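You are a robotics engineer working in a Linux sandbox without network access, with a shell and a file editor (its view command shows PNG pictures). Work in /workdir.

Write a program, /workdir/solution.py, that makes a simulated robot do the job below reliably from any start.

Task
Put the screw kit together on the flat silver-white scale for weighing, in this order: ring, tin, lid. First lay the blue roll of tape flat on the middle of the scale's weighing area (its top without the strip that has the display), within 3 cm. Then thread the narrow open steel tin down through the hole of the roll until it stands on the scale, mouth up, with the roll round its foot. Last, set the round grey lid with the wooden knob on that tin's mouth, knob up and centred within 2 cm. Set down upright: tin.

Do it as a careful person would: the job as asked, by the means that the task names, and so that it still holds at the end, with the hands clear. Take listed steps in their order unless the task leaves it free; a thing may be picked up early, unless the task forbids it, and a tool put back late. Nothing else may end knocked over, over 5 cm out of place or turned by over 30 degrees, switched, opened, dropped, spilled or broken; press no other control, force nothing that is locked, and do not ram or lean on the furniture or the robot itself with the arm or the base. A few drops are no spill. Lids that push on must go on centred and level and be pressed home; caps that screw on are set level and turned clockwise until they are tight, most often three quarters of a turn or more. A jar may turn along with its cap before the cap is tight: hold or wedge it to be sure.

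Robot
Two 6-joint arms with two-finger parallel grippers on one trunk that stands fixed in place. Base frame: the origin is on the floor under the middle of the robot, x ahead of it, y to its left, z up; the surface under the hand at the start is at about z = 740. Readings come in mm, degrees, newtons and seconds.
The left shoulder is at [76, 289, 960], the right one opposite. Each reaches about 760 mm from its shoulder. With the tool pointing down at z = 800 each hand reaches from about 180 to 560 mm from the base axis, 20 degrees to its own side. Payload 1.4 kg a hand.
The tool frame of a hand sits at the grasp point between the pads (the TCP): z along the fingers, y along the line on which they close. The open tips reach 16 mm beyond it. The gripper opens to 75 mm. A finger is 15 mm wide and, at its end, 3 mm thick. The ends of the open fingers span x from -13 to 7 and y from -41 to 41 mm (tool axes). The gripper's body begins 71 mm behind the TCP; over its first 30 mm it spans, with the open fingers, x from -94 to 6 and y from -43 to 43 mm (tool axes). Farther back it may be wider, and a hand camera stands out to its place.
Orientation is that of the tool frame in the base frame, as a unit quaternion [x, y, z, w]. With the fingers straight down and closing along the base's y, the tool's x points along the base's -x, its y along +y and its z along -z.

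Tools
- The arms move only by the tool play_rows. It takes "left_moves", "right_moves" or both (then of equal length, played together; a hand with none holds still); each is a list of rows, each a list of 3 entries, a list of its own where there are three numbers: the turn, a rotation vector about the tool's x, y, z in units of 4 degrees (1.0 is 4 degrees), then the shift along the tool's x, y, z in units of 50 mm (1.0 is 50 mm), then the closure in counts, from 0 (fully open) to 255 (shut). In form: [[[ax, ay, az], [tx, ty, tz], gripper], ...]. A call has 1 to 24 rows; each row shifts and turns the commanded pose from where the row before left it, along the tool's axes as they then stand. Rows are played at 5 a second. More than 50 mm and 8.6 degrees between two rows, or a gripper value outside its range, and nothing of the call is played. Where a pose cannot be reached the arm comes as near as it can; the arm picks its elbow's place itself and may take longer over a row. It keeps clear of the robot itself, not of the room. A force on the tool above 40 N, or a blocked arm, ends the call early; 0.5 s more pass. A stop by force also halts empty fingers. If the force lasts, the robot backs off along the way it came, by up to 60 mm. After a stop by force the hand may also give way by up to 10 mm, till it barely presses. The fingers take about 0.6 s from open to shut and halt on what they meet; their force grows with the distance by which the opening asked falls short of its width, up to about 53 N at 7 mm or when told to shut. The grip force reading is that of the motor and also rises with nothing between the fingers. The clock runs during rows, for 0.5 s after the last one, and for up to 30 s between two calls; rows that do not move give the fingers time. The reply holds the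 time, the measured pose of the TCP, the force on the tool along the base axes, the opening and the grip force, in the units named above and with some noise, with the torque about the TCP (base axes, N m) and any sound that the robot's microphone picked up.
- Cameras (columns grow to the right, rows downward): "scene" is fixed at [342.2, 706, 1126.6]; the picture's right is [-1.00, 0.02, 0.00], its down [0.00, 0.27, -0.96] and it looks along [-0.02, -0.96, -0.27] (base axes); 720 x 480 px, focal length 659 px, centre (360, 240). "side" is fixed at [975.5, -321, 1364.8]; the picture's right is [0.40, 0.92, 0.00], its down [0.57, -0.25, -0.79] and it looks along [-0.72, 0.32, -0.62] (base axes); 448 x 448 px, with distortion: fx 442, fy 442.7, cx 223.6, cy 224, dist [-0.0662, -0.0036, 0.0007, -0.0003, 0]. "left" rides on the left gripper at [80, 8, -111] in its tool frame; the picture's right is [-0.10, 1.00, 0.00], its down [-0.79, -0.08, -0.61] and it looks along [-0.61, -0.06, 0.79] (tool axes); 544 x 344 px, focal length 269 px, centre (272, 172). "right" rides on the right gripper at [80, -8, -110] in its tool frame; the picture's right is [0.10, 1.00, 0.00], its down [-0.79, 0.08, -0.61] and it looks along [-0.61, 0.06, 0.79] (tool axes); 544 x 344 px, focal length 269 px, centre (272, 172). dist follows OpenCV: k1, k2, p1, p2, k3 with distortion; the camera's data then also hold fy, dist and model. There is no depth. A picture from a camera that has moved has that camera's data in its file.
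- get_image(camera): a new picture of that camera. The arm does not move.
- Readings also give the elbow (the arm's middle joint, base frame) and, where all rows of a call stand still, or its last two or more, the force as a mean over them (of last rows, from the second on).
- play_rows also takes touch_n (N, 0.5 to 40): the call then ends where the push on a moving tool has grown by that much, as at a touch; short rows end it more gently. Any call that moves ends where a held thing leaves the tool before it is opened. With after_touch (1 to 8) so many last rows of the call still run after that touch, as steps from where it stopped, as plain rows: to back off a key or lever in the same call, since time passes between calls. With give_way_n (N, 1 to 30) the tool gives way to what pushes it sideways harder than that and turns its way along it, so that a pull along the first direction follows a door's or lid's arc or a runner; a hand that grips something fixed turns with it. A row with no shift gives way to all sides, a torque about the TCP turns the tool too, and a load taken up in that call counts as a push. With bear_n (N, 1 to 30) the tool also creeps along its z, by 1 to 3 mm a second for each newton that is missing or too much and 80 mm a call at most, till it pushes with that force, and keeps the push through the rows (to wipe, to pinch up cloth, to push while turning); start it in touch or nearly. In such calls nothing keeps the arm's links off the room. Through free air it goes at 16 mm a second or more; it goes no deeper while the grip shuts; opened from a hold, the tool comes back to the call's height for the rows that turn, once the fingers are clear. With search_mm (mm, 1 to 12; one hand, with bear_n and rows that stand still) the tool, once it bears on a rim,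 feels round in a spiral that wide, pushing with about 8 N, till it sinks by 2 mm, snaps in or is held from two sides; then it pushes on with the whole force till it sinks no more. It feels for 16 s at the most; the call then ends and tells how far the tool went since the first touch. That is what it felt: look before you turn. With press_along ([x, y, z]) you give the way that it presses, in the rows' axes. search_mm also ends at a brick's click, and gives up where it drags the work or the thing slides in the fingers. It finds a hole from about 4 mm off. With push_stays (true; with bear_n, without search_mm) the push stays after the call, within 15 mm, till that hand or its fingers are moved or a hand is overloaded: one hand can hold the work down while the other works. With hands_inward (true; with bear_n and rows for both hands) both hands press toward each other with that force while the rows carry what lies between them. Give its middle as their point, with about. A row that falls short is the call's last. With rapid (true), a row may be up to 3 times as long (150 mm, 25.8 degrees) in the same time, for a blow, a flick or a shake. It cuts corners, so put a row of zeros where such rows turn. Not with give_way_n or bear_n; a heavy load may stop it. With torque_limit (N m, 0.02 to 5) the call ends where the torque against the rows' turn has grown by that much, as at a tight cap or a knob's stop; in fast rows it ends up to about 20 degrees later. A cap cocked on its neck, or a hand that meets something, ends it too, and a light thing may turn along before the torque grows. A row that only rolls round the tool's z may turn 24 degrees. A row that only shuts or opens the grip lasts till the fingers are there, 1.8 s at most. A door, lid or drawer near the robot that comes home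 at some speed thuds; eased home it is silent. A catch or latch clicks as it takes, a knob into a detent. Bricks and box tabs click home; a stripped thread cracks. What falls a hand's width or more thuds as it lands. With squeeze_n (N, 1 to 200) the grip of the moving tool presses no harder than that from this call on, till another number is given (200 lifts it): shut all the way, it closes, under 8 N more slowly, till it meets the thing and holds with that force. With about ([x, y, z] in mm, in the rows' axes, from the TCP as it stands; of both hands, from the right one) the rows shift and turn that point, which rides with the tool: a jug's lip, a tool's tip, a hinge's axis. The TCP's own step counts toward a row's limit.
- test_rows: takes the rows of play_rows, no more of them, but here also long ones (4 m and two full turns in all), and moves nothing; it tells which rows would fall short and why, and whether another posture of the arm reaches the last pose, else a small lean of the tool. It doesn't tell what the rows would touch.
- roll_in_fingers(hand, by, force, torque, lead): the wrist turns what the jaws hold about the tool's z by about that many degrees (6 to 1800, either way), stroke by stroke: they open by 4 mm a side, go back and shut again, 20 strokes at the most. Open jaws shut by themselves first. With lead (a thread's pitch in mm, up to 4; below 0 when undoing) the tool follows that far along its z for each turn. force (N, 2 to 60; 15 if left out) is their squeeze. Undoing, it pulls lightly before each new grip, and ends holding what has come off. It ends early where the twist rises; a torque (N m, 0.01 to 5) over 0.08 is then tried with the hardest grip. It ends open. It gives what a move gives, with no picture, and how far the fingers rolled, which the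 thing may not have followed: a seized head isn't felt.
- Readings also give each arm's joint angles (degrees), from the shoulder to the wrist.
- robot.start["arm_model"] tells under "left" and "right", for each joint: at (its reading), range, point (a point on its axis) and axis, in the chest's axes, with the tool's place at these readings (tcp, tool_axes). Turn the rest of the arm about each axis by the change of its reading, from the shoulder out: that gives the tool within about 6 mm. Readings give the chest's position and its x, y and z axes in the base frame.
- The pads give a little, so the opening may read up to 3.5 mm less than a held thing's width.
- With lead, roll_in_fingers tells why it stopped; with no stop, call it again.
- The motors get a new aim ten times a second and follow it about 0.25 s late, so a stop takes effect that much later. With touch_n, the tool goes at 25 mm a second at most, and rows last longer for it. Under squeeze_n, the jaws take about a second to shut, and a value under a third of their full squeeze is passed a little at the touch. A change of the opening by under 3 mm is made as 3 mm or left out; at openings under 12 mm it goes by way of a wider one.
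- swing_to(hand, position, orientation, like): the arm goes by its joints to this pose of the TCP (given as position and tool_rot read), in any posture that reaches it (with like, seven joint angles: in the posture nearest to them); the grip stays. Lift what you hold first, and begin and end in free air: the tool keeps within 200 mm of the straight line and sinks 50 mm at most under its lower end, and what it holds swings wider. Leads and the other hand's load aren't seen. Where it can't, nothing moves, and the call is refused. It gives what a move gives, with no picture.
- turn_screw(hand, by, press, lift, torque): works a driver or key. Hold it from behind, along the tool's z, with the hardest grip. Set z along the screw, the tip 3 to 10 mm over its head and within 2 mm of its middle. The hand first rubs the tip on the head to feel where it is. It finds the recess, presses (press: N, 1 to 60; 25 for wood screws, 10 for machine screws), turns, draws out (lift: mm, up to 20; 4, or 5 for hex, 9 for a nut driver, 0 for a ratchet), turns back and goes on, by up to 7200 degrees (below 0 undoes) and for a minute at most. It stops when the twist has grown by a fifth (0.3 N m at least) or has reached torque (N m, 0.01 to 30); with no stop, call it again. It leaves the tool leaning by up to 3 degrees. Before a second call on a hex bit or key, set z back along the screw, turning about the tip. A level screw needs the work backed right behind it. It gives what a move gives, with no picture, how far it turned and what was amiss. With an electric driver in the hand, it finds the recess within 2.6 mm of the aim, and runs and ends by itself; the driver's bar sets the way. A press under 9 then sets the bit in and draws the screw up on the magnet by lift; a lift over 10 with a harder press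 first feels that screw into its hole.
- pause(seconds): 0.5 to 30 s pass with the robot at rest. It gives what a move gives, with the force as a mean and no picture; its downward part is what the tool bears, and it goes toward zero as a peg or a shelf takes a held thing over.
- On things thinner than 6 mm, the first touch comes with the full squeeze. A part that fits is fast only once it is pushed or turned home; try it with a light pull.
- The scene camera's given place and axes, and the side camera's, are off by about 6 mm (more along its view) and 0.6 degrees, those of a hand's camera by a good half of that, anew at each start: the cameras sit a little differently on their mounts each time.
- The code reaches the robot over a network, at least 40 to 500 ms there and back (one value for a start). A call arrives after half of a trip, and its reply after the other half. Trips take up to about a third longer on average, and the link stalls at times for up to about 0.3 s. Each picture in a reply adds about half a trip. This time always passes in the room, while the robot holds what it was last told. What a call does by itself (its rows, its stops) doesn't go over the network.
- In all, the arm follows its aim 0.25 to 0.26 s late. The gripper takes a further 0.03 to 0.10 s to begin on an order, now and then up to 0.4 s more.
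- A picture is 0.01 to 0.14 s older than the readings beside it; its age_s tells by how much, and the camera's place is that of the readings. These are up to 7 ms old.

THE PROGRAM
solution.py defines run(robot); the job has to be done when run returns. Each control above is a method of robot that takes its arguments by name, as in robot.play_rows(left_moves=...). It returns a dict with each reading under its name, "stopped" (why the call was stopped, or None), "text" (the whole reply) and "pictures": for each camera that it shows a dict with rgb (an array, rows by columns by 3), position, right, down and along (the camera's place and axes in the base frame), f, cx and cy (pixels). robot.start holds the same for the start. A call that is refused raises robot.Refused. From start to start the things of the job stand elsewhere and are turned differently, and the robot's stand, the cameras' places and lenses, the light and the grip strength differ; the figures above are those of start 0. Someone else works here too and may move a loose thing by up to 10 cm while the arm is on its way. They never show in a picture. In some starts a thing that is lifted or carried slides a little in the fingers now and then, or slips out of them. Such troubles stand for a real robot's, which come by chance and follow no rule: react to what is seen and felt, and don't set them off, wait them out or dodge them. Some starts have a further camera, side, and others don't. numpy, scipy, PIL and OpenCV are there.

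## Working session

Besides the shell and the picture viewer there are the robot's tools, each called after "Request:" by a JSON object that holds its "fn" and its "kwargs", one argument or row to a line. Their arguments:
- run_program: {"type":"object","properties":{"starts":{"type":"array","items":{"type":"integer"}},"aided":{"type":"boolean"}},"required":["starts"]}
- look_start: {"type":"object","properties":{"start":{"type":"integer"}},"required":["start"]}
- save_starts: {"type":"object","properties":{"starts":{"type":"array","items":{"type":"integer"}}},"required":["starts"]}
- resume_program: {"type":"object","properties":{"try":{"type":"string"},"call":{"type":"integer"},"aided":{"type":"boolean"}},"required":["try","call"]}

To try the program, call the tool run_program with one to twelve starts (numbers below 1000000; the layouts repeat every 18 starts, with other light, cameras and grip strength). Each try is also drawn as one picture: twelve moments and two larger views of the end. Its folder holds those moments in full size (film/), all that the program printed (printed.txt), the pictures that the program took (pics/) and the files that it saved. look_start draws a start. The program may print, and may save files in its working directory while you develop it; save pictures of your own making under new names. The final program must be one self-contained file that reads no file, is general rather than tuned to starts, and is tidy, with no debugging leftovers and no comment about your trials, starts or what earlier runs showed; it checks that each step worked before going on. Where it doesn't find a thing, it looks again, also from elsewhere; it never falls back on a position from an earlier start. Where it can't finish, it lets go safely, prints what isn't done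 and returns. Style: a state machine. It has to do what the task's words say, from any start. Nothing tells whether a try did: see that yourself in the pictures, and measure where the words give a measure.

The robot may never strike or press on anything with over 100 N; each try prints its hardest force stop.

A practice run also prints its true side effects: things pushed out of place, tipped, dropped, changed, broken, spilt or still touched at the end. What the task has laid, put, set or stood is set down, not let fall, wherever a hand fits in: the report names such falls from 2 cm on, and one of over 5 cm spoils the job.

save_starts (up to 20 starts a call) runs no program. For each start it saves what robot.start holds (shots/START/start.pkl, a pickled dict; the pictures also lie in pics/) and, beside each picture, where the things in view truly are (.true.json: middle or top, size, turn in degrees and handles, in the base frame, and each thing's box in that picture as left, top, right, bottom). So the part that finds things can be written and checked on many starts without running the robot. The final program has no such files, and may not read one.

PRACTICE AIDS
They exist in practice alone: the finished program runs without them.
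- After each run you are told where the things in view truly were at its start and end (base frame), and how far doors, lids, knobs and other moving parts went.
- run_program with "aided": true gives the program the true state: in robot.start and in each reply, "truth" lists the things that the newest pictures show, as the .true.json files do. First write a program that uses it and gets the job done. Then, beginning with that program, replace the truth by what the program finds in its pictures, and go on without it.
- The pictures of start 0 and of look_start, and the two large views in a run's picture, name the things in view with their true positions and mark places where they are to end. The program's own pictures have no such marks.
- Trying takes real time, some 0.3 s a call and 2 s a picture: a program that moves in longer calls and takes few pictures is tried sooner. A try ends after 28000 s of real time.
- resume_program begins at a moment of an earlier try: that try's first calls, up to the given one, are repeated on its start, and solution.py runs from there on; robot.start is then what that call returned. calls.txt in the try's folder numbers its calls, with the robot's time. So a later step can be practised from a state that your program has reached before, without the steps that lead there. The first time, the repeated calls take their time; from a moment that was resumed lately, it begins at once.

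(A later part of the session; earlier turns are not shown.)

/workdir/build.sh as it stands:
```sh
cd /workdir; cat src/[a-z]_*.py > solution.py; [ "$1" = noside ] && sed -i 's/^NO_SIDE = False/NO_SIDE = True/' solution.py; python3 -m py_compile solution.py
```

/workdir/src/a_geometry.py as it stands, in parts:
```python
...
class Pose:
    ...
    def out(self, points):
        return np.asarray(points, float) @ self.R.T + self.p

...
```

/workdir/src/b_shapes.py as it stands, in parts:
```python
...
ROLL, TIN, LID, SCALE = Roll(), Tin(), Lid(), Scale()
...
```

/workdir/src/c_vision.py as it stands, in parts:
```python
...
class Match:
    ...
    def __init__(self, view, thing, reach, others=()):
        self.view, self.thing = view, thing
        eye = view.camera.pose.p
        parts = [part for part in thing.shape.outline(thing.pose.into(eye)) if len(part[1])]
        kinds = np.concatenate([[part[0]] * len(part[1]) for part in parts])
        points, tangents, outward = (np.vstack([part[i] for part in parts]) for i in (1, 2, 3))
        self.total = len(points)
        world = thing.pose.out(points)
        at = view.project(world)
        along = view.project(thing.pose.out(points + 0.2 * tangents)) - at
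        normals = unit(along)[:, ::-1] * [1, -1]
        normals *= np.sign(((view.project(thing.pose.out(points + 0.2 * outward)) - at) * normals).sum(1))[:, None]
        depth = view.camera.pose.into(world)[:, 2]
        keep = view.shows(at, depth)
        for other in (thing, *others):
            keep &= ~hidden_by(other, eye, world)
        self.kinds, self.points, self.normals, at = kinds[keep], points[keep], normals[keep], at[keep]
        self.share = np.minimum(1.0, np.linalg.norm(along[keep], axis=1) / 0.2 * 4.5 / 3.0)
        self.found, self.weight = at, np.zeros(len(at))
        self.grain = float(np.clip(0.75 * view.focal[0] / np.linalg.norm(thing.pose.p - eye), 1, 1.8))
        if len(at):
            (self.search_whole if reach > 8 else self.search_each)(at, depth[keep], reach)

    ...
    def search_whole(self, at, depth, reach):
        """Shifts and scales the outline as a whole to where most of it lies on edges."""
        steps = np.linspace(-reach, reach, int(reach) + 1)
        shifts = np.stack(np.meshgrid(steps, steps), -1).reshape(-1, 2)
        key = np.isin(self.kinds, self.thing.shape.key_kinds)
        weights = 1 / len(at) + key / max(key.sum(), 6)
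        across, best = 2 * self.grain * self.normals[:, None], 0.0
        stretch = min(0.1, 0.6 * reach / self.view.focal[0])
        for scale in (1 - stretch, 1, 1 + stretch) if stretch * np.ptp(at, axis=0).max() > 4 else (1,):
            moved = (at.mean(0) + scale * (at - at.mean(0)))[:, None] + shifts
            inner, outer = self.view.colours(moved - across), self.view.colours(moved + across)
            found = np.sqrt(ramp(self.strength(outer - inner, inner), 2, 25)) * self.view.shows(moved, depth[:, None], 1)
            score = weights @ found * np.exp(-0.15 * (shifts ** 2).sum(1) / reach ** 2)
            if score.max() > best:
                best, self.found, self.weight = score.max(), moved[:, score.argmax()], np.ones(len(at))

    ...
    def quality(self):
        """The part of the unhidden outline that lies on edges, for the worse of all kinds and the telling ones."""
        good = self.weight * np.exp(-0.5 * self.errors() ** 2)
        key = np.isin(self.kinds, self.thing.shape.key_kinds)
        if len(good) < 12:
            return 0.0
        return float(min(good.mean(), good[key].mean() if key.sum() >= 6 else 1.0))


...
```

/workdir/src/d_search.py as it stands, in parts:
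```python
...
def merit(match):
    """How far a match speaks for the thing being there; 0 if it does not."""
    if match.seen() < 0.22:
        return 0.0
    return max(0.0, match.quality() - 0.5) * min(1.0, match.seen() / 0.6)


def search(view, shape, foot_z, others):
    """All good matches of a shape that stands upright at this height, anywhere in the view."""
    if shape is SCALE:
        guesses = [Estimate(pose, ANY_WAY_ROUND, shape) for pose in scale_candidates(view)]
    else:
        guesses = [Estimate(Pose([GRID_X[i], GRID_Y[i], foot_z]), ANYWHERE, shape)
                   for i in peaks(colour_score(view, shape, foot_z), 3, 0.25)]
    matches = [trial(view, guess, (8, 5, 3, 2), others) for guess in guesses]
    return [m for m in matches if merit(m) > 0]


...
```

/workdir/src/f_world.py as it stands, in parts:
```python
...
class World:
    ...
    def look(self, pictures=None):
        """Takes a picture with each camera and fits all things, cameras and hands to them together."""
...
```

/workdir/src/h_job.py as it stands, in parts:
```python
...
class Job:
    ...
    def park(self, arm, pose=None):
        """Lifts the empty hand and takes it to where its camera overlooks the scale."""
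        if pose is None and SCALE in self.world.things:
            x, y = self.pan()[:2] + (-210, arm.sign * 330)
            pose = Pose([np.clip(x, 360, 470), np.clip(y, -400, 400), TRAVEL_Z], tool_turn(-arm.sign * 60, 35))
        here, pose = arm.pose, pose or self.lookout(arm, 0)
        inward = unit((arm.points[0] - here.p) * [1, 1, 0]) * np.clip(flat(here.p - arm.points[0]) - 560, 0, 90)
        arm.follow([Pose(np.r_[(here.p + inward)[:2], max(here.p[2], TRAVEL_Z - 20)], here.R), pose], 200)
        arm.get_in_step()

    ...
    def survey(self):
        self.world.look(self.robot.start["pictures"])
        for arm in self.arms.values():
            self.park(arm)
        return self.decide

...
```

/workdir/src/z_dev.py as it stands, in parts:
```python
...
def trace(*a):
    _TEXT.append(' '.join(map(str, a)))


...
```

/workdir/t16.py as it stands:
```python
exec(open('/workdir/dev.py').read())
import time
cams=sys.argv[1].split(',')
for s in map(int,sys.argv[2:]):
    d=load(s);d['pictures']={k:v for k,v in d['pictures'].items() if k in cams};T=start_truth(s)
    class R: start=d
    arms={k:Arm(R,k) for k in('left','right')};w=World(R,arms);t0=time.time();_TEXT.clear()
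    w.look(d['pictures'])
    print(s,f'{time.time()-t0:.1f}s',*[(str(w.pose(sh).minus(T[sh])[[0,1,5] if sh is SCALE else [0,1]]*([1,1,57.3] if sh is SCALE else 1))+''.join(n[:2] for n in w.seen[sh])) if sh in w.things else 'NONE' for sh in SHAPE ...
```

View /workdir/v/r.png

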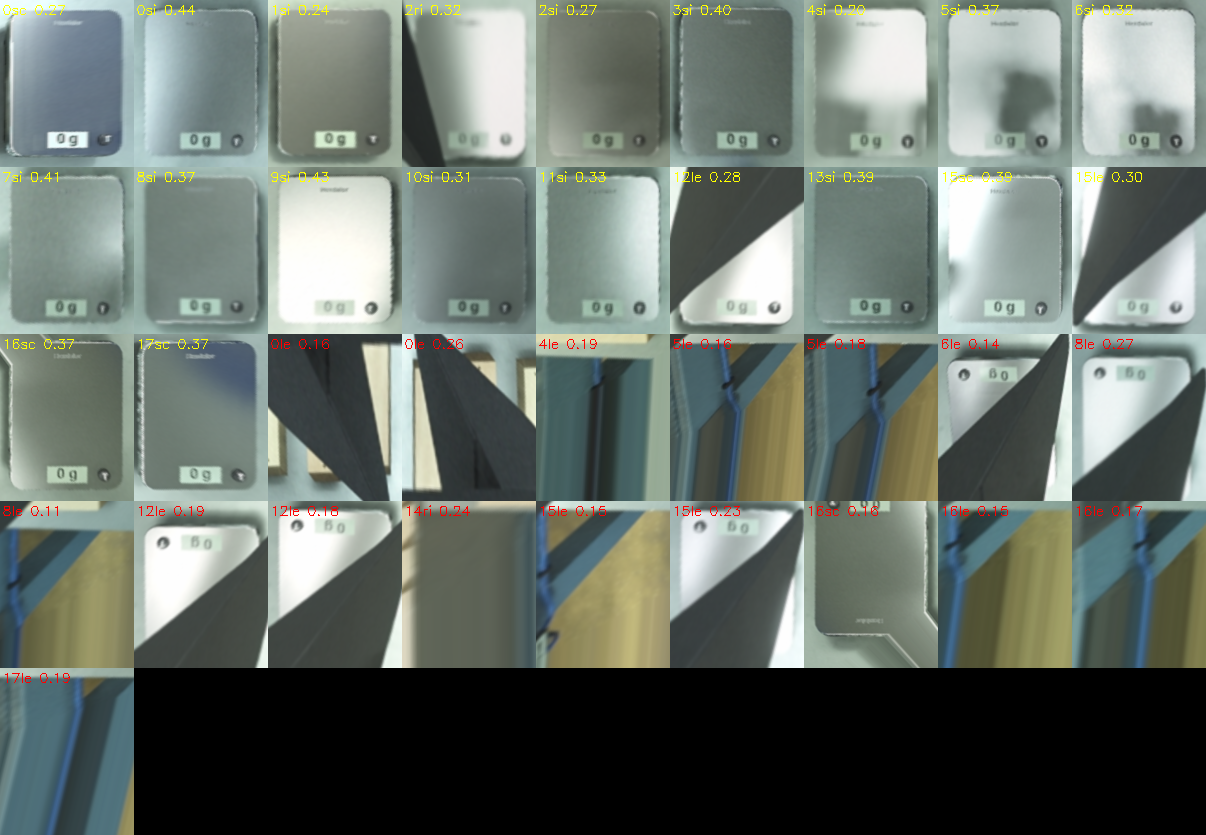

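```bash
cd /workdir && python3 - <<'EOF'
p='src/c_vision.py';s=open(p).read()
s=s.replace('''        self.kinds, self.points, self.normals, at = kinds[keep]''','''        key = np.isin(kinds, thing.shape.key_kinds)
        self.key, self.key_seen = key[keep], key[keep].sum() / max(key.sum(), 1)
        self.kinds, self.points, self.normals, at = kinds[keep]''')
s=s.replace('''        key = np.isin(self.kinds, self.thing.shape.key_kinds)
        weights = 1 / len(at) + key / max(key.sum(), 6)
''','''        weights = 1 / len(at) + self.key / max(self.key.sum(), 6)
''')
s=s.replace('''        key = np.isin(self.kinds, self.thing.shape.key_kinds)
        if len(good) < 12:''','''        if len(good) < 12:''')
s=s.replace("good[key].mean() if key.sum() >= 6","good[self.key].mean() if self.key.sum() >= 6")
open(p,'w').write(s)
p='src/d_search.py';s=open(p).read()
s=s.replace("    return [m for m in matches if merit(m) > 0]\n","    return [m for m in matches if merit(m) > 0 and m.key_seen > 0.55]\n")
open(p,'w').write(s)
p='src/h_job.py';s=open(p).read()
s=s.replace('''        self.world.look(self.robot.start["pictures"])
''','''        self.world.look(self.robot.start["pictures"])
        if SCALE not in self.world.things:
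            return self.hunt
''')
s=s.replace('''        if pose is None and SCALE in self.world.things:
''','''        if pose is None and SCALE in self.world.things:
''')
open(p,'w').write(s)
EOF
bash build.sh; python3 t16.py scene,left,right 7 8 14 2>&1 | cut -c1-200
```

```text
7 4.5s [ 4.9 -0.1]scrile [ 3.7 -0.1]scrile [5.5 0.1]scrile NONE ['searched scale scene:0.20']
8 4.8s [11.4  1.2]scrile [11.8  0.8]scrile [11.   0.9]scri NONE ['searched scale scene:0.17']
14 6.0s [5.3 1.5]scrile [4.5 1.7]scrile [6.4 1. ]rile NONE ['searched scale scene:0.08']
```

Request:
{"fn": "run_program", "kwargs": {
  "starts": [9,2,3,5,6,7],
  "aided": true
}}

```text
start 9: the program ran to its end; ended at 1908 s after 1872 calls; force stops 0; side effects: none; picture: runs/006_start9/film.png
truly, at the start (base frame, mm): masking tape middle [408.0, 37.0, 752.0], turned 69.0 degrees; bench scale pan top [698.0, 20.0, 758.0], turned -90.0 degrees; screw tin middle [419.0, 209.0, 785.0], turned -58.0 degrees; lid middle [430.0, -150.0, 762.0], turned -90.0 degrees; bench scale tare button middle [594.0, -35.0, 759.0], slid to -0.0 (shut 0.0, open 2.0); bench scale middle [680.0, 20.0, 749.0], turned -90.0 degrees
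truly, at the end (base frame, mm): masking tape middle [686.0, 27.0, 770.0], turned 62.0 degrees; bench scale pan top [698.0, 20.0, 758.0], turned -90.0 degrees; screw tin middle [687.0, 29.0, 803.0], turned -38.0 degrees; lid middle [436.0, -157.0, 762.0], turned -92.0 degrees; bench scale tare button middle [594.0, -35.0, 759.0], slid to -0.0 (shut 0.0, open 2.0); short beech rail middle [759.0, 321.0, 749.0], turned 0.0 degrees; short beech rail middle [770.0, 403.0, 749.0], turned -1.0 degrees; short beech rail middle [768.0, 239.0, 749.0], turned -2.0 degrees; blue crate middle [815.0, -360.0, 825.0], turned 0.0 degrees; short beech rail middle [777.0, 485.0, 749.0], turned 1.0 degrees; bench scale middle [680.0, 20.0, 749.0], turned -90.0 degrees
truly, parts that move: bench scale tare button slides from 0 (shut) to 2 (open) mm: -0 at the start, -0 to -0 on the way, -0 at the end
While in 'take', the left arm stopped in row 2 (left hand): the held thing left the tool; the commanded pose is now the measured one.
Not done: the lid is not seen sitting on the tin.

start 2: the program ran to its end; ended at 469 s after 479 calls; force stops 0; side effects: none; picture: runs/006_start2/film.png
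truly, at the start (base frame, mm): masking tape middle [306.0, -7.0, 752.0], turned -162.0 degrees; bench scale pan top [598.0, 20.0, 758.0], turned -90.0 degrees; screw tin middle [377.0, 270.0, 785.0], turned -139.0 degrees; lid middle [330.0, -150.0, 762.0], turned -90.0 degrees; bench scale tare button middle [494.0, -35.0, 759.0], slid to -0.0 (shut 0.0, open 2.0); bench scale middle [580.0, 20.0, 749.0], turned -90.0 degrees; short beech rail middle [668.0, 239.0, 749.0], turned -2.0 degrees; short beech rail middle [659.0, 321.0, 749.0], turned 0.0 degrees; short beech rail middle [670.0, 403.0, 749.0], turned -1.0 degrees
truly, at the end (base frame, mm): masking tape middle [599.0, 21.0, 770.0], turned -135.0 degrees; bench scale pan top [598.0, 19.0, 758.0], turned -90.0 degrees; screw tin middle [597.0, 21.0, 803.0], turned -176.0 degrees; lid middle [598.0, 22.0, 855.0], turned -58.0 degrees; bench scale tare button middle [494.0, -36.0, 759.0], slid to -0.0 (shut 0.0, open 2.0); short beech rail middle [668.0, 239.0, 749.0], turned -2.0 degrees; bench scale middle [580.0, 19.0, 749.0], turned -90.0 degrees; short beech rail middle [659.0, 321.0, 749.0], turned 0.0 degrees; blue crate middle [715.0, -360.0, 825.0], turned 0.0 degrees; short beech rail middle [670.0, 403.0, 749.0], turned -1.0 degrees; short beech rail middle [677.0, 485.0, 749.0], turned 1.0 degrees
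truly, parts that move: bench scale tare button slides from 0 (shut) to 2 (open) mm: -0 at the start, -0 to -0 on the way, -0 at the end; lane A step key slides from 0 (shut) to 5 (open) mm: -0 at the start, -0 to -0 on the way, -0 at the end
While in 'carry', the left arm stopped in row 8 (left hand): the held thing left the tool; the commanded pose is now the measured one.
Not done: the tin is not seen standing in the roll.

start 3: the program ran to its end; ended at 578 s after 433 calls; force stops 0; side effects: none; picture: runs/006_start3/film.png
truly, at the start (base frame, mm): masking tape middle [427.0, -60.0, 752.0], turned -32.0 degrees; bench scale pan top [648.0, -30.0, 758.0], turned -90.0 degrees; screw tin middle [471.0, 120.0, 785.0], turned 69.0 degrees; lid middle [380.0, -200.0, 762.0], turned -90.0 degrees; bench scale tare button middle [544.0, -85.0, 759.0], slid to -0.0 (shut 0.0, open 2.0); bench scale middle [630.0, -30.0, 749.0], turned -90.0 degrees
truly, at the end (base frame, mm): masking tape middle [648.0, -29.0, 770.0], turned -32.0 degrees; bench scale pan top [648.0, -31.0, 758.0], turned -90.0 degrees; screw tin middle [650.0, -29.0, 803.0], turned 52.0 degrees; lid middle [654.0, -31.0, 855.0], turned -73.0 degrees; bench scale tare button middle [544.0, -86.0, 759.0], slid to -0.0 (shut 0.0, open 2.0); short beech rail middle [709.0, 271.0, 749.0], turned 0.0 degrees; short beech rail middle [720.0, 353.0, 749.0], turned -1.0 degrees; short beech rail middle [727.0, 435.0, 749.0], turned 1.0 degrees; short beech rail middle [718.0, 189.0, 749.0], turned -2.0 degrees; blue crate middle [765.0, -410.0, 825.0], turned 0.0 degrees; bench scale middle [630.0, -31.0, 749.0], turned -90.0 degrees
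truly, parts that move: bench scale tare button slides from 0 (shut) to 2 (open) mm: -0 at the start, -0 to -0 on the way, -0 at the end; lane A step key slides from 0 (shut) to 5 (open) mm: -0 at the start, -0 to -0 on the way, -0 at the end
While in 'carry', the left arm stopped in row 13 (left hand): the held thing left the tool; the commanded pose is now the measured one.
While in 'carry', the left arm stopped in row 6 (left hand): the held thing left the tool; the commanded pose is now the measured one.
While in 'take', the left arm stopped in row 2 (left hand): the held thing left the tool; the commanded pose is now the measured one.
Done: roll, tin and lid are on the scale.

start 5: the program ran to its end; ended at 203 s after 210 calls; force stops 0; side effects: none; picture: runs/006_start5/film.png
truly, at the start (base frame, mm): masking tape middle [368.0, -7.0, 752.0], turned -161.0 degrees; bench scale pan top [598.0, 20.0, 758.0], turned -90.0 degrees; screw tin middle [307.0, 203.0, 785.0], turned -107.0 degrees; lid middle [330.0, -150.0, 762.0], turned -90.0 degrees; bench scale tare button middle [494.0, -35.0, 759.0], slid to -0.0 (shut 0.0, open 2.0); bench scale middle [580.0, 20.0, 749.0], turned -90.0 degrees; short beech rail middle [668.0, 239.0, 749.0], turned -2.0 degrees; short beech rail middle [659.0, 321.0, 749.0], turned 0.0 degrees; short beech rail middle [670.0, 403.0, 749.0], turned -1.0 degrees
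truly, at the end (base frame, mm): masking tape middle [600.0, 20.0, 770.0], turned -152.0 degrees; screw tin middle [602.0, 21.0, 803.0], turned -141.0 degrees; lid middle [607.0, 20.0, 855.0], turned -57.0 degrees; bench scale tare button middle [494.0, -35.0, 759.0], slid to -0.0 (shut 0.0, open 2.0); bench scale middle [580.0, 20.0, 749.0], turned -90.0 degrees; short beech rail middle [668.0, 239.0, 749.0], turned -2.0 degrees; short beech rail middle [659.0, 321.0, 749.0], turned 0.0 degrees
truly, parts that move: bench scale tare button slides from 0 (shut) to 2 (open) mm: -0 at the start, -0 to -0 on the way, -0 at the end
Done: roll, tin and lid are on the scale.

start 6: the program crashed; ended at 369 s after 384 calls; force stops 0; side effects: dowel tin/cap is still touched; picture: runs/006_start6/film.png
truly, at the start (base frame, mm): masking tape middle [356.0, -84.0, 752.0], turned -90.0 degrees; bench scale pan top [648.0, -30.0, 758.0], turned -90.0 degrees; screw tin middle [365.0, 234.0, 785.0], turned 7.0 degrees; lid middle [380.0, -200.0, 762.0], turned -90.0 degrees; bench scale tare button middle [544.0, -85.0, 759.0], slid to -0.0 (shut 0.0, open 2.0); bench scale middle [630.0, -30.0, 749.0], turned -90.0 degrees; short beech rail middle [718.0, 189.0, 749.0], turned -2.0 degrees; short beech rail middle [709.0, 271.0, 749.0], turned 0.0 degrees
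truly, at the end (base frame, mm): masking tape middle [650.0, -30.0, 770.0], turned -102.0 degrees; screw tin middle [652.0, -31.0, 803.0], turned -29.0 degrees; lid middle [652.0, -31.0, 856.0], turned -113.0 degrees; bench scale middle [630.0, -30.0, 749.0], turned -90.0 degrees; bench scale tare button middle [544.0, -85.0, 759.0], slid to -0.0 (shut 0.0, open 2.0); short beech rail middle [718.0, 189.0, 749.0], turned -2.0 degrees; short beech rail middle [709.0, 271.0, 749.0], turned 0.0 degrees; blue crate middle [765.0, -410.0, 825.0], turned 0.0 degrees; short beech rail middle [720.0, 353.0, 749.0], turned -1.0 degrees
truly, parts that move: bench scale tare button slides from 0 (shut) to 2 (open) mm: -0 at the start, -0 to -0 on the way, -0 at the end
While in 'take', the left arm stopped in row 2 (left hand): the held thing left the tool; the commanded pose is now the measured one.
While in 'take', the left arm stopped in row 1 (left hand): the held thing left the tool; the commanded pose is now the measured one.
Traceback (most recent call last):
  File "solution.py", line 1588, in run
    _run(_Recorder(robot))
    ~~~~^^^^^^^^^^^^^^^^^^
  File "solution.py", line 1508, in run
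    Job(robot).run()
    ~~~~~~~~~~~~~~^^
  File "solution.py", line 1227, in run
    state = state()
  File "solution.py", line 1458, in lower
    miss = self.look_at_held()
  File "solution.py", line 1306, in look_at_held
    self.world.look()
    ~~~~~~~~~~~~~~~^^
  File "solution.py", line 984, in look
    found = self.sight(shape, views, things)
  File "solution.py", line 968, in sight
    best = max(best, search_askew(views, shape, places, others), key=total_merit)
                     ~~~~~~~~~~~~^^^^^^^^^^^^^^^^^^^^^^^^^^^^^^
  File "solution.py", line 604, in search_askew
    matches = [m for m in fit(pairs, (14, 8, 6, 4, 3, 2), others) if merit(m) > 0]
                          ~~~^^^^^^^^^^^^^^^^^^^^^^^^^^^^^^^^^^^^
  File "solution.py", line 476, in fit
    matches = [Match(view, thing, reach, [o for o in others if o.shape is not thing.shape])
               ~~~~~^^^^^^^^^^^^^^^^^^^^^^^^^^^^^^^^^^^^^^^^^^^^^^^^^^^^^^^^^^^^^^^^^^^^^^^
  File "solution.py", line 362, in __init__
    kinds = np.concatenate([[part[0]] * len(part[1]) for part in parts])
ValueError: need at least one array to concatenate

start 7: the program ran to its end; ended at 238 s after 199 calls; force stops 0; side effects: none; picture: runs/006_start7/film.png
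truly, at the start (base frame, mm): masking tape middle [341.0, 3.0, 752.0], turned 17.0 degrees; bench scale pan top [648.0, -30.0, 758.0], turned -90.0 degrees; screw tin middle [520.0, 159.0, 785.0], turned -2.0 degrees; lid middle [380.0, -200.0, 762.0], turned -90.0 degrees; bench scale tare button middle [544.0, -85.0, 759.0], slid to -0.0 (shut 0.0, open 2.0); bench scale middle [630.0, -30.0, 749.0], turned -90.0 degrees
truly, at the end (base frame, mm): masking tape middle [651.0, -32.0, 770.0], turned -16.0 degrees; bench scale pan top [648.0, -30.0, 758.0], turned -90.0 degrees; screw tin middle [652.0, -32.0, 803.0], turned -22.0 degrees; lid middle [653.0, -31.0, 855.0], turned -60.0 degrees; bench scale tare button middle [544.0, -85.0, 759.0], slid to -0.0 (shut 0.0, open 2.0); bench scale middle [630.0, -30.0, 749.0], turned -90.0 degrees; short beech rail middle [709.0, 271.0, 749.0], turned 0.0 degrees; short beech rail middle [718.0, 189.0, 749.0], turned -2.0 degrees; short beech rail middle [720.0, 353.0, 749.0], turned -1.0 degrees; blue crate middle [765.0, -410.0, 825.0], turned 0.0 degrees; short beech rail middle [727.0, 435.0, 749.0], turned 1.0 degrees
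truly, parts that move: bench scale tare button slides from 0 (shut) to 2 (open) mm: -0 at the start, -0 to -0 on the way, -0 at the end
Done: roll, tin and lid are on the scale.
```

```bash
cd /workdir && cat > tr.sh <<'EOF'
#!/bin/bash
# tr.sh RUN FROM TO WHAT(regex of thing) : compact trace between look numbers
python3 - "$@" <<'PY'
import sys,re
r,a,b=sys.argv[1],int(sys.argv[2]),int(sys.argv[3]);what=sys.argv[4] if len(sys.argv)>4 else '\\*';opt=sys.argv[5] if len(sys.argv)>5 else ''
n=0;out=[]
for l in open(f'/workdir/runs/{r}/trace.txt'):
    l=re.sub(r'\[ +','[',re.sub(r' +',' ',l.rstrip())) if not l.startswith('    ') else '\t'+re.sub(r'\[ +','[',re.sub(r' +',' ',l.strip()))
    if l.startswith('look#'):
        n=int(l[5:].split()[0]);p=l.split(' | ');l=' | '.join([p[0]]+[x for x in p[1:] if re.search(what,x)])
    elif l.startswith('\thands'):
        if 'h' not in opt: continue
    elif l.startswith('\tmove'):
        if 'm' not in opt: continue
    elif l.startswith(('\troll','\ttin','\tlid','\tscale')):
        if 'q' not in opt or not re.search(what,l): continue
    elif l.startswith(('TEXT','mount')): continue
    if a<=n<=b: out.append(l[:200])
print('\n'.join(out).replace('\nmiss',' miss').replace('\n== ',' == '))
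PY
EOF
chmod +x tr.sh; ./tr.sh 006_start9 0 60 '\*' | cut -c1-220
```

```text
== survey
	searched roll of tape scene:0.23 right:0.49 left:0.49 side:0.49
	searched tin scene:0.39 right:0.26 side:0.46
	searched lid scene:0.27 right:0.36 left:0.25 side:0.38
	searched scale scene:0.32 side:0.44
look#1 t=0 == decide
look#2 t=15
plan roll of tape [692.3 26. 758. ] ('left', 49, -1, -37, np.float64(1.24)) == approach
look#3 t=34
look#4 t=39 == reach
look#5 t=46 miss [-0.6 -0.3 -0.5]
look#6 t=51 miss [0.5 0.7 -0.1] == take
width 17.6
look#7 t=59 | roll* [411 38 765] 1 sdlr d[7 -1 0] T1 miss [281.1 -12. 5.5] 1.2 == carry
look#8 t=66 | roll* [691 22 789] 0 sdlr d[7 0 1] T1 miss [1.2 3.8 -18.4] 0.4 == align
look#9 t=72 | roll* [694 26 780] 0 sdlr d[7 0 0] T0 miss [-1.8 0. -9.9] 0.2 == lower
look#10 t=76 | roll* [691 27 775] 0 sdlr d[7 1 0] T1 miss [1. -0.9 -4.7] 0.4
look#11 t=80 | roll* [693 27 771] 0 sdr d[7 0 0] T1 miss [-1. -0.9 -1.1] 0.3 == release == withdraw == decide
look#12 t=91
plan tin [693. 26.5 758. ] ('left', 61, 0, -44, np.float64(0.31)) == approach
look#13 t=101
look#14 t=107 == reach
look#15 t=113 miss [1.6 1.8 3.6]
look#16 t=117 miss [-0.3 -0.5 -0.9]
look#17 t=123 miss [1.7 0.1 0.2] == take
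width 68.9
look#18 t=130 | tin* [421 207 796] 1 sdlr d[6 -1 0] T2 miss [272.7 -180.8 6.6] 0.9 == carry
look#19 t=138 | tin* [689 29 843] 2 sdlr d[7 1 0] T2 miss [5.1 -2.4 -40. ] 1.7 == align
look#20 t=143 | tin* [693 27 837] 0 sdlr d[7 1 1] T0 miss [-0.3 -0. -33.5] 0.3 == lower
look#21 t=148 | tin* [693 26 820] 0 dlrs d[6 1 0] T0 miss [-0.6 1.1 -17.1] 0.1
look#22 t=152 | tin* [693 26 805] 0 dlrs d[7 1 0] T1 miss [-0.2 1. -1.6] 0.1
look#23 t=156 | tin* [693 27 803] 0 dlrs d[6 1 0] T0 miss [-0.9 0.4 0.2] 0.1 == release == withdraw == decide
look#24 t=168
plan lid [694. 27. 833.] ('left', 58, 0, -50, np.float64(0.34)) == approach
look#25 t=181
look#26 t=186 == reach
look#27 t=191 miss [-0.8 -1. 0.8]
look#28 t=196 miss [1.6 -0.2 0.5] == take
width 19.7
look#29 t=204 | lid* [436 -149 775] 1 sdlr d[8 -1 1] T1 miss [258.3 175.4 80.2] 1.3 == carry
look#30 t=212 | lid* [693 22 894] 1 sdlr d[6 0 1] T1 miss [1. 4.3 -39. ] 0.9 == align
look#31 t=216 | lid* [694 27 879] 1 sdlr d[7 1 1] T1 miss [-0.4 1.4 -24.4] 0.6 == lower
look#32 t=221 | lid* [695 30 861] 1 sdlr d[7 0 1] T1 miss [-1.1 -3.2 -5.9] 0.9
look#33 t=225 | lid* [697 27 857] 1 sdlr d[7 0 1] T1 miss [-3.1 1. -2.3] 1.0
	searched tin
	askew tin
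look#34 t=229 | lid* [696 27 857] 1 sdlr d[6 1 1] T1 miss [-3.1 1.5 -2.2] 1.0
look#35 t=238 | lid* [697 26 857] 0 sdlr d[7 0 1] T0 miss [-5. 1.8 -1.9] 0.3
look#36 t=243 | lid* [689 30 862] 3 sdlr d[7 1 1] T3 miss [5.4 -2.6 -6.7] 3.0 == carry
look#37 t=247 | lid* [693 26 891] 0 sdlr d[7 1 1] T0 miss [0.9 1.4 -36. ] 0.4 == align
look#38 t=253 | lid* [694 27 876] 0 sdlr d[7 0 1] T0 miss [-1.2 0.5 -21.4] 0.5 == lower
look#39 t=258 | lid* [692 27 862] 0 dlr d[6 0 1] T0 miss [1.1 0.7 -7. ] 0.3
	searched tin
	askew tin
look#40 t=262 | lid* [694 28 857] 0 sdlr d[7 1 2] T0 miss [-0.3 0.3 -1.7] 0.2
look#41 t=273 | lid* [696 27 857] 1 sdlr d[6 1 1] T1 miss [-5.2 1.9 -2.3] 1.0
look#42 t=277 | lid* [697 27 857] 2 dr d[7 1 1] T2 miss [-5.5 1.9 -2.4] 1.7
look#43 t=282 | lid* [689 31 860] 2 sdlr d[6 1 1] T2 miss [5.1 -2.9 -4.7] 2.2 == carry
look#44 t=287 | lid* [692 29 890] 1 dlr d[6 1 0] T1 miss [1.7 -1.7 -35.4] 0.6 == align
look#45 t=292 | lid* [695 29 882] 1 sdlr d[6 1 1] T0 miss [-2.3 -0.7 -26.7] 0.6 == lower
look#46 t=298 | lid* [694 29 860] 0 dlr d[7 1 1] T1 miss [-0.7 -0.9 -5.2] 0.3
look#47 t=302 | lid* [695 28 857] 0 dlr d[6 0 2] T0 miss [-2.1 -0.2 -2.2] 0.5
look#48 t=306 | lid* [696 28 857] 1 dr d[7 2 1] T1 miss [-2.5 0.6 -1.8] 0.8
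look#49 t=310 | lid* [698 26 857] 1 dr d[6 1 1] T1 miss [-5. 1.8 -2.3] 1.3
look#50 t=316 | lid* [691 29 861] 2 sdlr d[7 1 1] T2 miss [2.8 -1.2 -6.1] 1.5 == carry
look#51 t=320 | lid* [689 27 886] 1 sdlr d[5 1 1] T1 miss [4.1 0.2 -30.8] 0.7 == align
look#52 t=325 | lid* [695 26 883] 1 dr d[6 0 1] T0 miss [-1.9 2.1 -28. ] 0.6 == lower
look#53 t=330 | lid* [692 30 863] 1 sdr d[6 1 1] T0 miss [0.9 -1.6 -8. ] 0.7
look#54 t=335 | lid* [696 29 857] 1 sdr d[6 1 1] T1 miss [-2.8 -0.5 -2.2] 0.5
look#55 t=339 | lid* [697 29 857] 1 sdr d[6 1 1] T1 miss [-3.8 0.3 -2.3] 0.8
look#56 t=343 | lid* [698 28 858] 1 sdr d[6 1 2] T1 miss [-4.9 0.6 -2.5] 1.0
look#57 t=348 | lid* [688 31 859] 3 dr d[6 1 2] T2 miss [5.5 -2. -3.6] 2.8 == carry
look#58 t=352 | lid* [692 29 892] 1 sdr d[6 1 1] T1 miss [1. -2. -37.] 0.6 == align
look#59 t=358 | lid* [692 26 875] 1 sdr d[5 2 1] T0 miss [0.9 2.4 -19.8] 0.7 == lower
look#60 t=362 | lid* [693 26 863] 0 sdr d[6 1 1] T0 miss [0.3 2.3 -8. ] 0.5
```

```bash
cd /workdir && ls && wc -l src/* && cat build.sh && cat src/a_geometry.py src/b_shapes.py
```

```text
__pycache__
boxpnp.py
build.sh
dev.py
e1.py
e2.py
explib.py
kin.py
mont.py
pics
replay.py
runs
shots
show_truth.py
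solution.py
src
start0
t1.py
t10.py
t11.py
t12.py
t13.py
t14.py
t15.py
t16.py
t17.py
t2.py
t3.py
t4.py
t5.py
t6.py
t7.py
t8.py
t9.py
tr.sh
v
  101 src/a_geometry.py
  164 src/b_shapes.py
  214 src/c_vision.py
  160 src/d_search.py
  201 src/e_arm.py
  182 src/f_world.py
  168 src/g_plan.py
  318 src/h_job.py
   84 src/z_dev.py
 1592 total
cd /workdir; cat src/[a-z]_*.py > solution.py; [ "$1" = noside ] && sed -i 's/^NO_SIDE = False/NO_SIDE = True/' solution.py; python3 -m py_compile solution.py
import cv2
import numpy as np
from scipy.linalg import block_diag
from scipy.spatial.transform import Rotation

TABLE_Z = 740.0
UP = np.array([0.0, 0.0, 1.0])


# ---------------------------------------------------------------- geometry

def unit(v):
    v = np.asarray(v, float)
    return v / np.maximum(np.linalg.norm(v, axis=-1, keepdims=True), 1e-9)


def turn(rotvec):
    return cv2.Rodrigues(np.array(rotvec, float))[0]


def turn_of(matrix):
    return Rotation.from_matrix(matrix).as_rotvec()


def yaw(degrees):
    return turn(UP * np.radians(degrees))


def heading(degrees):
    return yaw(degrees)[:, 0]


def azimuth(v):
    return float(np.degrees(np.arctan2(v[1], v[0])))


def flat(v):
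    return float(np.hypot(v[0], v[1]))


class Pose:
    """A rigid frame: axes in the columns of R, origin p (mm)."""

    def __init__(self, p=(0, 0, 0), R=None):
        self.p = np.array(p, float)
        self.R = np.eye(3) if R is None else np.array(R, float)

    def __mul__(self, other):
        return Pose(self.out(other.p), self.R @ other.R)

    def inverse(self):
        return Pose(-self.p @ self.R, self.R.T)

    def out(self, points):
        return np.asarray(points, float) @ self.R.T + self.p

    def into(self, points):
        return (np.asarray(points, float) - self.p) @ self.R

    def moved(self, shift, rotvec=(0, 0, 0)):
        return Pose(self.p + shift, turn(rotvec) @ self.R)

    def minus(self, other):
        return np.r_[self.p - other.p, turn_of(self.R @ other.R.T)]

    def toward(self, other, part):
        step = other.minus(self) * part
        return self.moved(step[:3], step[3:])

    def tilt(self):
        return float(np.degrees(np.arccos(np.clip(self.R[2, 2], -1, 1))))

    def leaning(self):
        """The same origin and z axis, without any turn about that axis."""
        return Pose(self.p, turn(unit(np.cross(UP, self.R[:, 2])) * np.radians(self.tilt())))


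def spread(mm, degrees):
    """Covariance of a pose from its standard deviations along and about the base axes."""
    return np.diag(np.r_[np.ones(3) * mm, np.ones(3) * np.radians(degrees)] ** 2)


def carried_over(cov, lever):
    """The covariance of a pose, told for a point that lies a lever away from its origin."""
    J = np.eye(6)
    J[:3, 3:] = np.cross(np.eye(3), lever).T
    return J @ cov @ J.T


class Estimate:
    """A pose that is being fitted, with what was believed of it before."""

    def __init__(self, pose, cov, shape=None):
        self.prior, self.prior_cov = pose, cov
        self.pose, self.cov = pose, cov
        self.shape = shape

    def copy(self):
        other = Estimate(self.prior, self.prior_cov, self.shape)
        other.pose, other.cov = self.pose, self.cov
        return other


# ---------------------------------------------------------------- shapes
# An outline is a list of (kind, points, tangents, outward) in the thing's own frame, whose origin is
# the middle of its foot. The kind tells what the picture shows on the inner side of the edge.

def circle(kind, r, h, count, centre=(0, 0), inside=True):
    a = np.arange(count) * 2 * np.pi / count
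    out = np.c_[np.cos(a), np.sin(a), 0 * a]
    return kind, out * r + [*centre, h], np.cross(UP, out), out if inside else -out


def revolved(kind, profile, eye, count):
    """The silhouette of a convex solid of revolution; profile is (radius, height) from the foot up."""
    profile = np.array(profile, float)
    slopes = unit(np.diff(profile, axis=0))
    normals = np.vstack([[0, -1], np.c_[slopes[:, 1], -slopes[:, 0]], [0, 1]])
    parts = []
    for (r, h), below, above in zip(profile, normals, normals[1:]):
        _, points, tangents, out = circle(kind, r, h, count)
        n1, n2 = out * below[0] + UP * below[1], out * above[0] + UP * above[1]
        edge = ((eye - points) * n1).sum(1) * ((eye - points) * n2).sum(1) < 0
        parts.append((kind, points[edge], tangents[edge], (n1 + n2)[edge]))
    spacing = 2 * np.pi * profile[:, 0].max() / count
    for start, end, (nr, nh) in zip(profile, profile[1:], normals[1:]):
        cosine = (start[0] - nh * (eye[2] - start[1]) / nr) / max(flat(eye), 1e-6)
        n = max(1, int(np.linalg.norm(end - start) / spacing))
        if abs(cosine) < 1:
            line = start + np.outer((np.arange(n) + 0.5) / n, end - start)
            for sign in (-1, 1):
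                out = heading(azimuth(eye) + sign * np.degrees(np.arccos(cosine)))
                along = unit(out * (end[0] - start[0]) + UP * (end[1] - start[1]))
                parts.append((kind, line @ [out, UP], np.tile(along, (n, 1)),
                              np.tile(out * nr + UP * nh, (n, 1))))
    return parts


def segment(kind, start, end, outward, count):
    start, end = np.array(start, float), np.array(end, float)
    points = start + np.outer((np.arange(count) + 0.5) / count, end - start)
    return kind, points, np.tile(unit(end - start), (count, 1)), np.tile(np.array(outward, float), (count, 1))


def rectangle(kind, centre, half, h, corner, spacing):
    parts = []
    for out in np.array([[1, 0, 0], [-1, 0, 0], [0, 1, 0], [0, -1, 0]], float):
        along = np.cross(UP, out)
        middle = np.r_[centre, h] + out * np.r_[half, 0]
        reach = abs(along[:2] @ half) - corner
        parts.append(segment(kind, middle - along * reach, middle + along * reach, out, int(2 * reach / spacing)))
    return parts


class Roll:
    name = "roll of tape"
    radius, core, hole, height = 55.7, 41.5, 38.0, 24.7
    tubes = [(hole, radius, 0, height)]
    key_kinds = ("blue",)

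    def outline(self, eye):
        parts = revolved("blue", [(self.radius, 0), (self.radius, self.height)], eye, 72)
        end = self.height if eye[2] > self.height / 2 else 0
        if not -4 < eye[2] < self.height + 4:
            parts.append(circle("blue", self.core, end, 54, inside=False))
        return parts


class Tin:
    name = "tin"
    radius, mouth, height = 34.0, 32.4, 90.0
    tubes = [(0, radius, 0, height)]
    key_kinds = ("dark",)

    def outline(self, eye):
        parts = revolved("any", [(self.radius, 0), (self.radius, self.height)], eye, 54)
        if eye[2] > self.height + 12:
            parts = [(kind, *(a[points[:, 2] < self.height] for a in (points, *rest)))
                     for kind, points, *rest in parts]
            parts.append(circle("dark", self.mouth, self.height, 60))
        return parts


class Lid:
    name = "lid"
    radius, height, knob_z = 45.0, 44.0, 39.0
    body = [(45.2, 0), (45.0, 15.8), (40.5, 20.6), (25, 24.2), (6, 26)]
    neck = [(5.2, 26.0), (5.2, 31.5)]
    knob = [(5.2, 33.0), (9.9, 35.8), (10.4, 38), (9.5, 41.6), (7, 43.1)]
    tubes = [(0, radius, 0, 14), (0, 30, 0, 22), (0, 5.2, 26, 35), (0, 9.5, 35.5, 42)]
    key_kinds = ("wood",)

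    def outline(self, eye):
        stem = revolved("wood", self.neck, eye, 20)
        return revolved("any", self.body, eye, 60) + stem[:1] + stem[2:] + revolved("wood", self.knob, eye, 36)[1:]


class Scale:
    """Its x axis points from the display to the weighing area."""
    name = "scale"
    half, height = np.array([110.0, 84.2]), 18.0
    pan = np.array([18.0, 0.0, height])
    button, button_radius = (-86.0, -55.0), 9.1
    display, display_half = (-86.0, 0.0), np.array([12.0, 30.0])
    tubes = []
    key_kinds = ("mark",)

    def outline(self, eye):
        return (rectangle("any", (0, 0), self.half, self.height - 0.7, 20, 6)
                + rectangle("mark", self.display, self.display_half, self.height, 2, 6)
                + [circle("mark", self.button_radius, self.height + 1, 16, self.button)])


class Fingers:
    """Both fingers at some opening, in the tool's frame, as the hand's own camera sees them."""
    name = "fingers"
    back_z, back_x = (14.0, 8.0, -2.0, -12.0, -24.0), (-3.8, -10.1, -18.5, -24.7, -32.6)
    side_z, side_y = (15.0, 0.0, -15.0, -30.0, -45.0), (1.1, 4.1, 6.7, 13.1, 19.4)
    tip = (3.9, 1.2, 16.0)
    tubes = []
    key_kinds = ("dark",)

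    def __init__(self, width):
        self.half = width / 2

    def outline(self, eye):
        parts = []
        for s in (-1, 1):
            back = [(x, s * self.half, z) for x, z in zip(self.back_x, self.back_z)]
            side = [(7.0, s * (self.half + y), z) for y, z in zip(self.side_y, self.side_z)]
            parts += [segment("dark", a, b, (-1, 0, 1), 6) for a, b in zip(back, back[1:])]
            parts += [segment("dark", a, b, (0, s, 0), 8) for a, b in zip(side, side[1:])]
            tip = np.array([self.tip[0], s * (self.half + self.tip[1]), self.tip[2]])
            parts.append(segment("dark", tip - [0, 0.3, 0], tip + [0, 0.3, 0], (1, 0, 1), 3))
        return parts

    def hulls(self):
        """Corners of the convex pieces that make up the fingers and the gripper's body."""
        pieces = []
        sections = [(16, -6, 2.5), (-15, -27, 7), (-45, -52, 19), (-60, -70, 23), (-73, -94, 24)]
        for s in (-1, 1):
            rings = [[(x, s * (self.half + y), z) for x in (7, back) for y in (0, thick)]
                     for z, back, thick in sections]
            pieces += [a + b for a, b in zip(rings, rings[1:])]
        pieces.append([(x, y, z) for x in (7, -94) for y in (-45, 45) for z in (-66, -101)])
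        return np.array(pieces, float)


ROLL, TIN, LID, SCALE = Roll(), Tin(), Lid(), Scale()


def hidden_by(thing, eye, points):
    """Which of these points (base frame) the thing hides from the eye."""
    eye, points = thing.pose.into(eye), thing.pose.into(points)
    ray = points - eye
    ray[np.abs(ray[:, 2]) < 1e-6, 2] = 1e-6
    last = 1 - 1.0 / np.linalg.norm(ray, axis=1)
    hidden = np.zeros(len(points), bool)
    for inner, outer, low, high in thing.shape.tubes:
        ends = np.sort((np.array([[low + 0.3], [high - 0.3]]) - eye[2]) / ray[:, 2], axis=0)
        t0, t1 = np.maximum(ends[0], 0), np.minimum(ends[1], last)
        nearest = np.clip(-(ray[:, :2] @ eye[:2]) / np.maximum((ray[:, :2] ** 2).sum(1), 1e-9), t0, t1)
        r0, r1, least = (np.linalg.norm(eye[:2] + t[:, None] * ray[:, :2], axis=1) for t in (t0, t1, nearest))
        hidden |= (t0 < t1) & (least < outer - 0.3) & (np.maximum(r0, r1) > inner)
    return hidden
```

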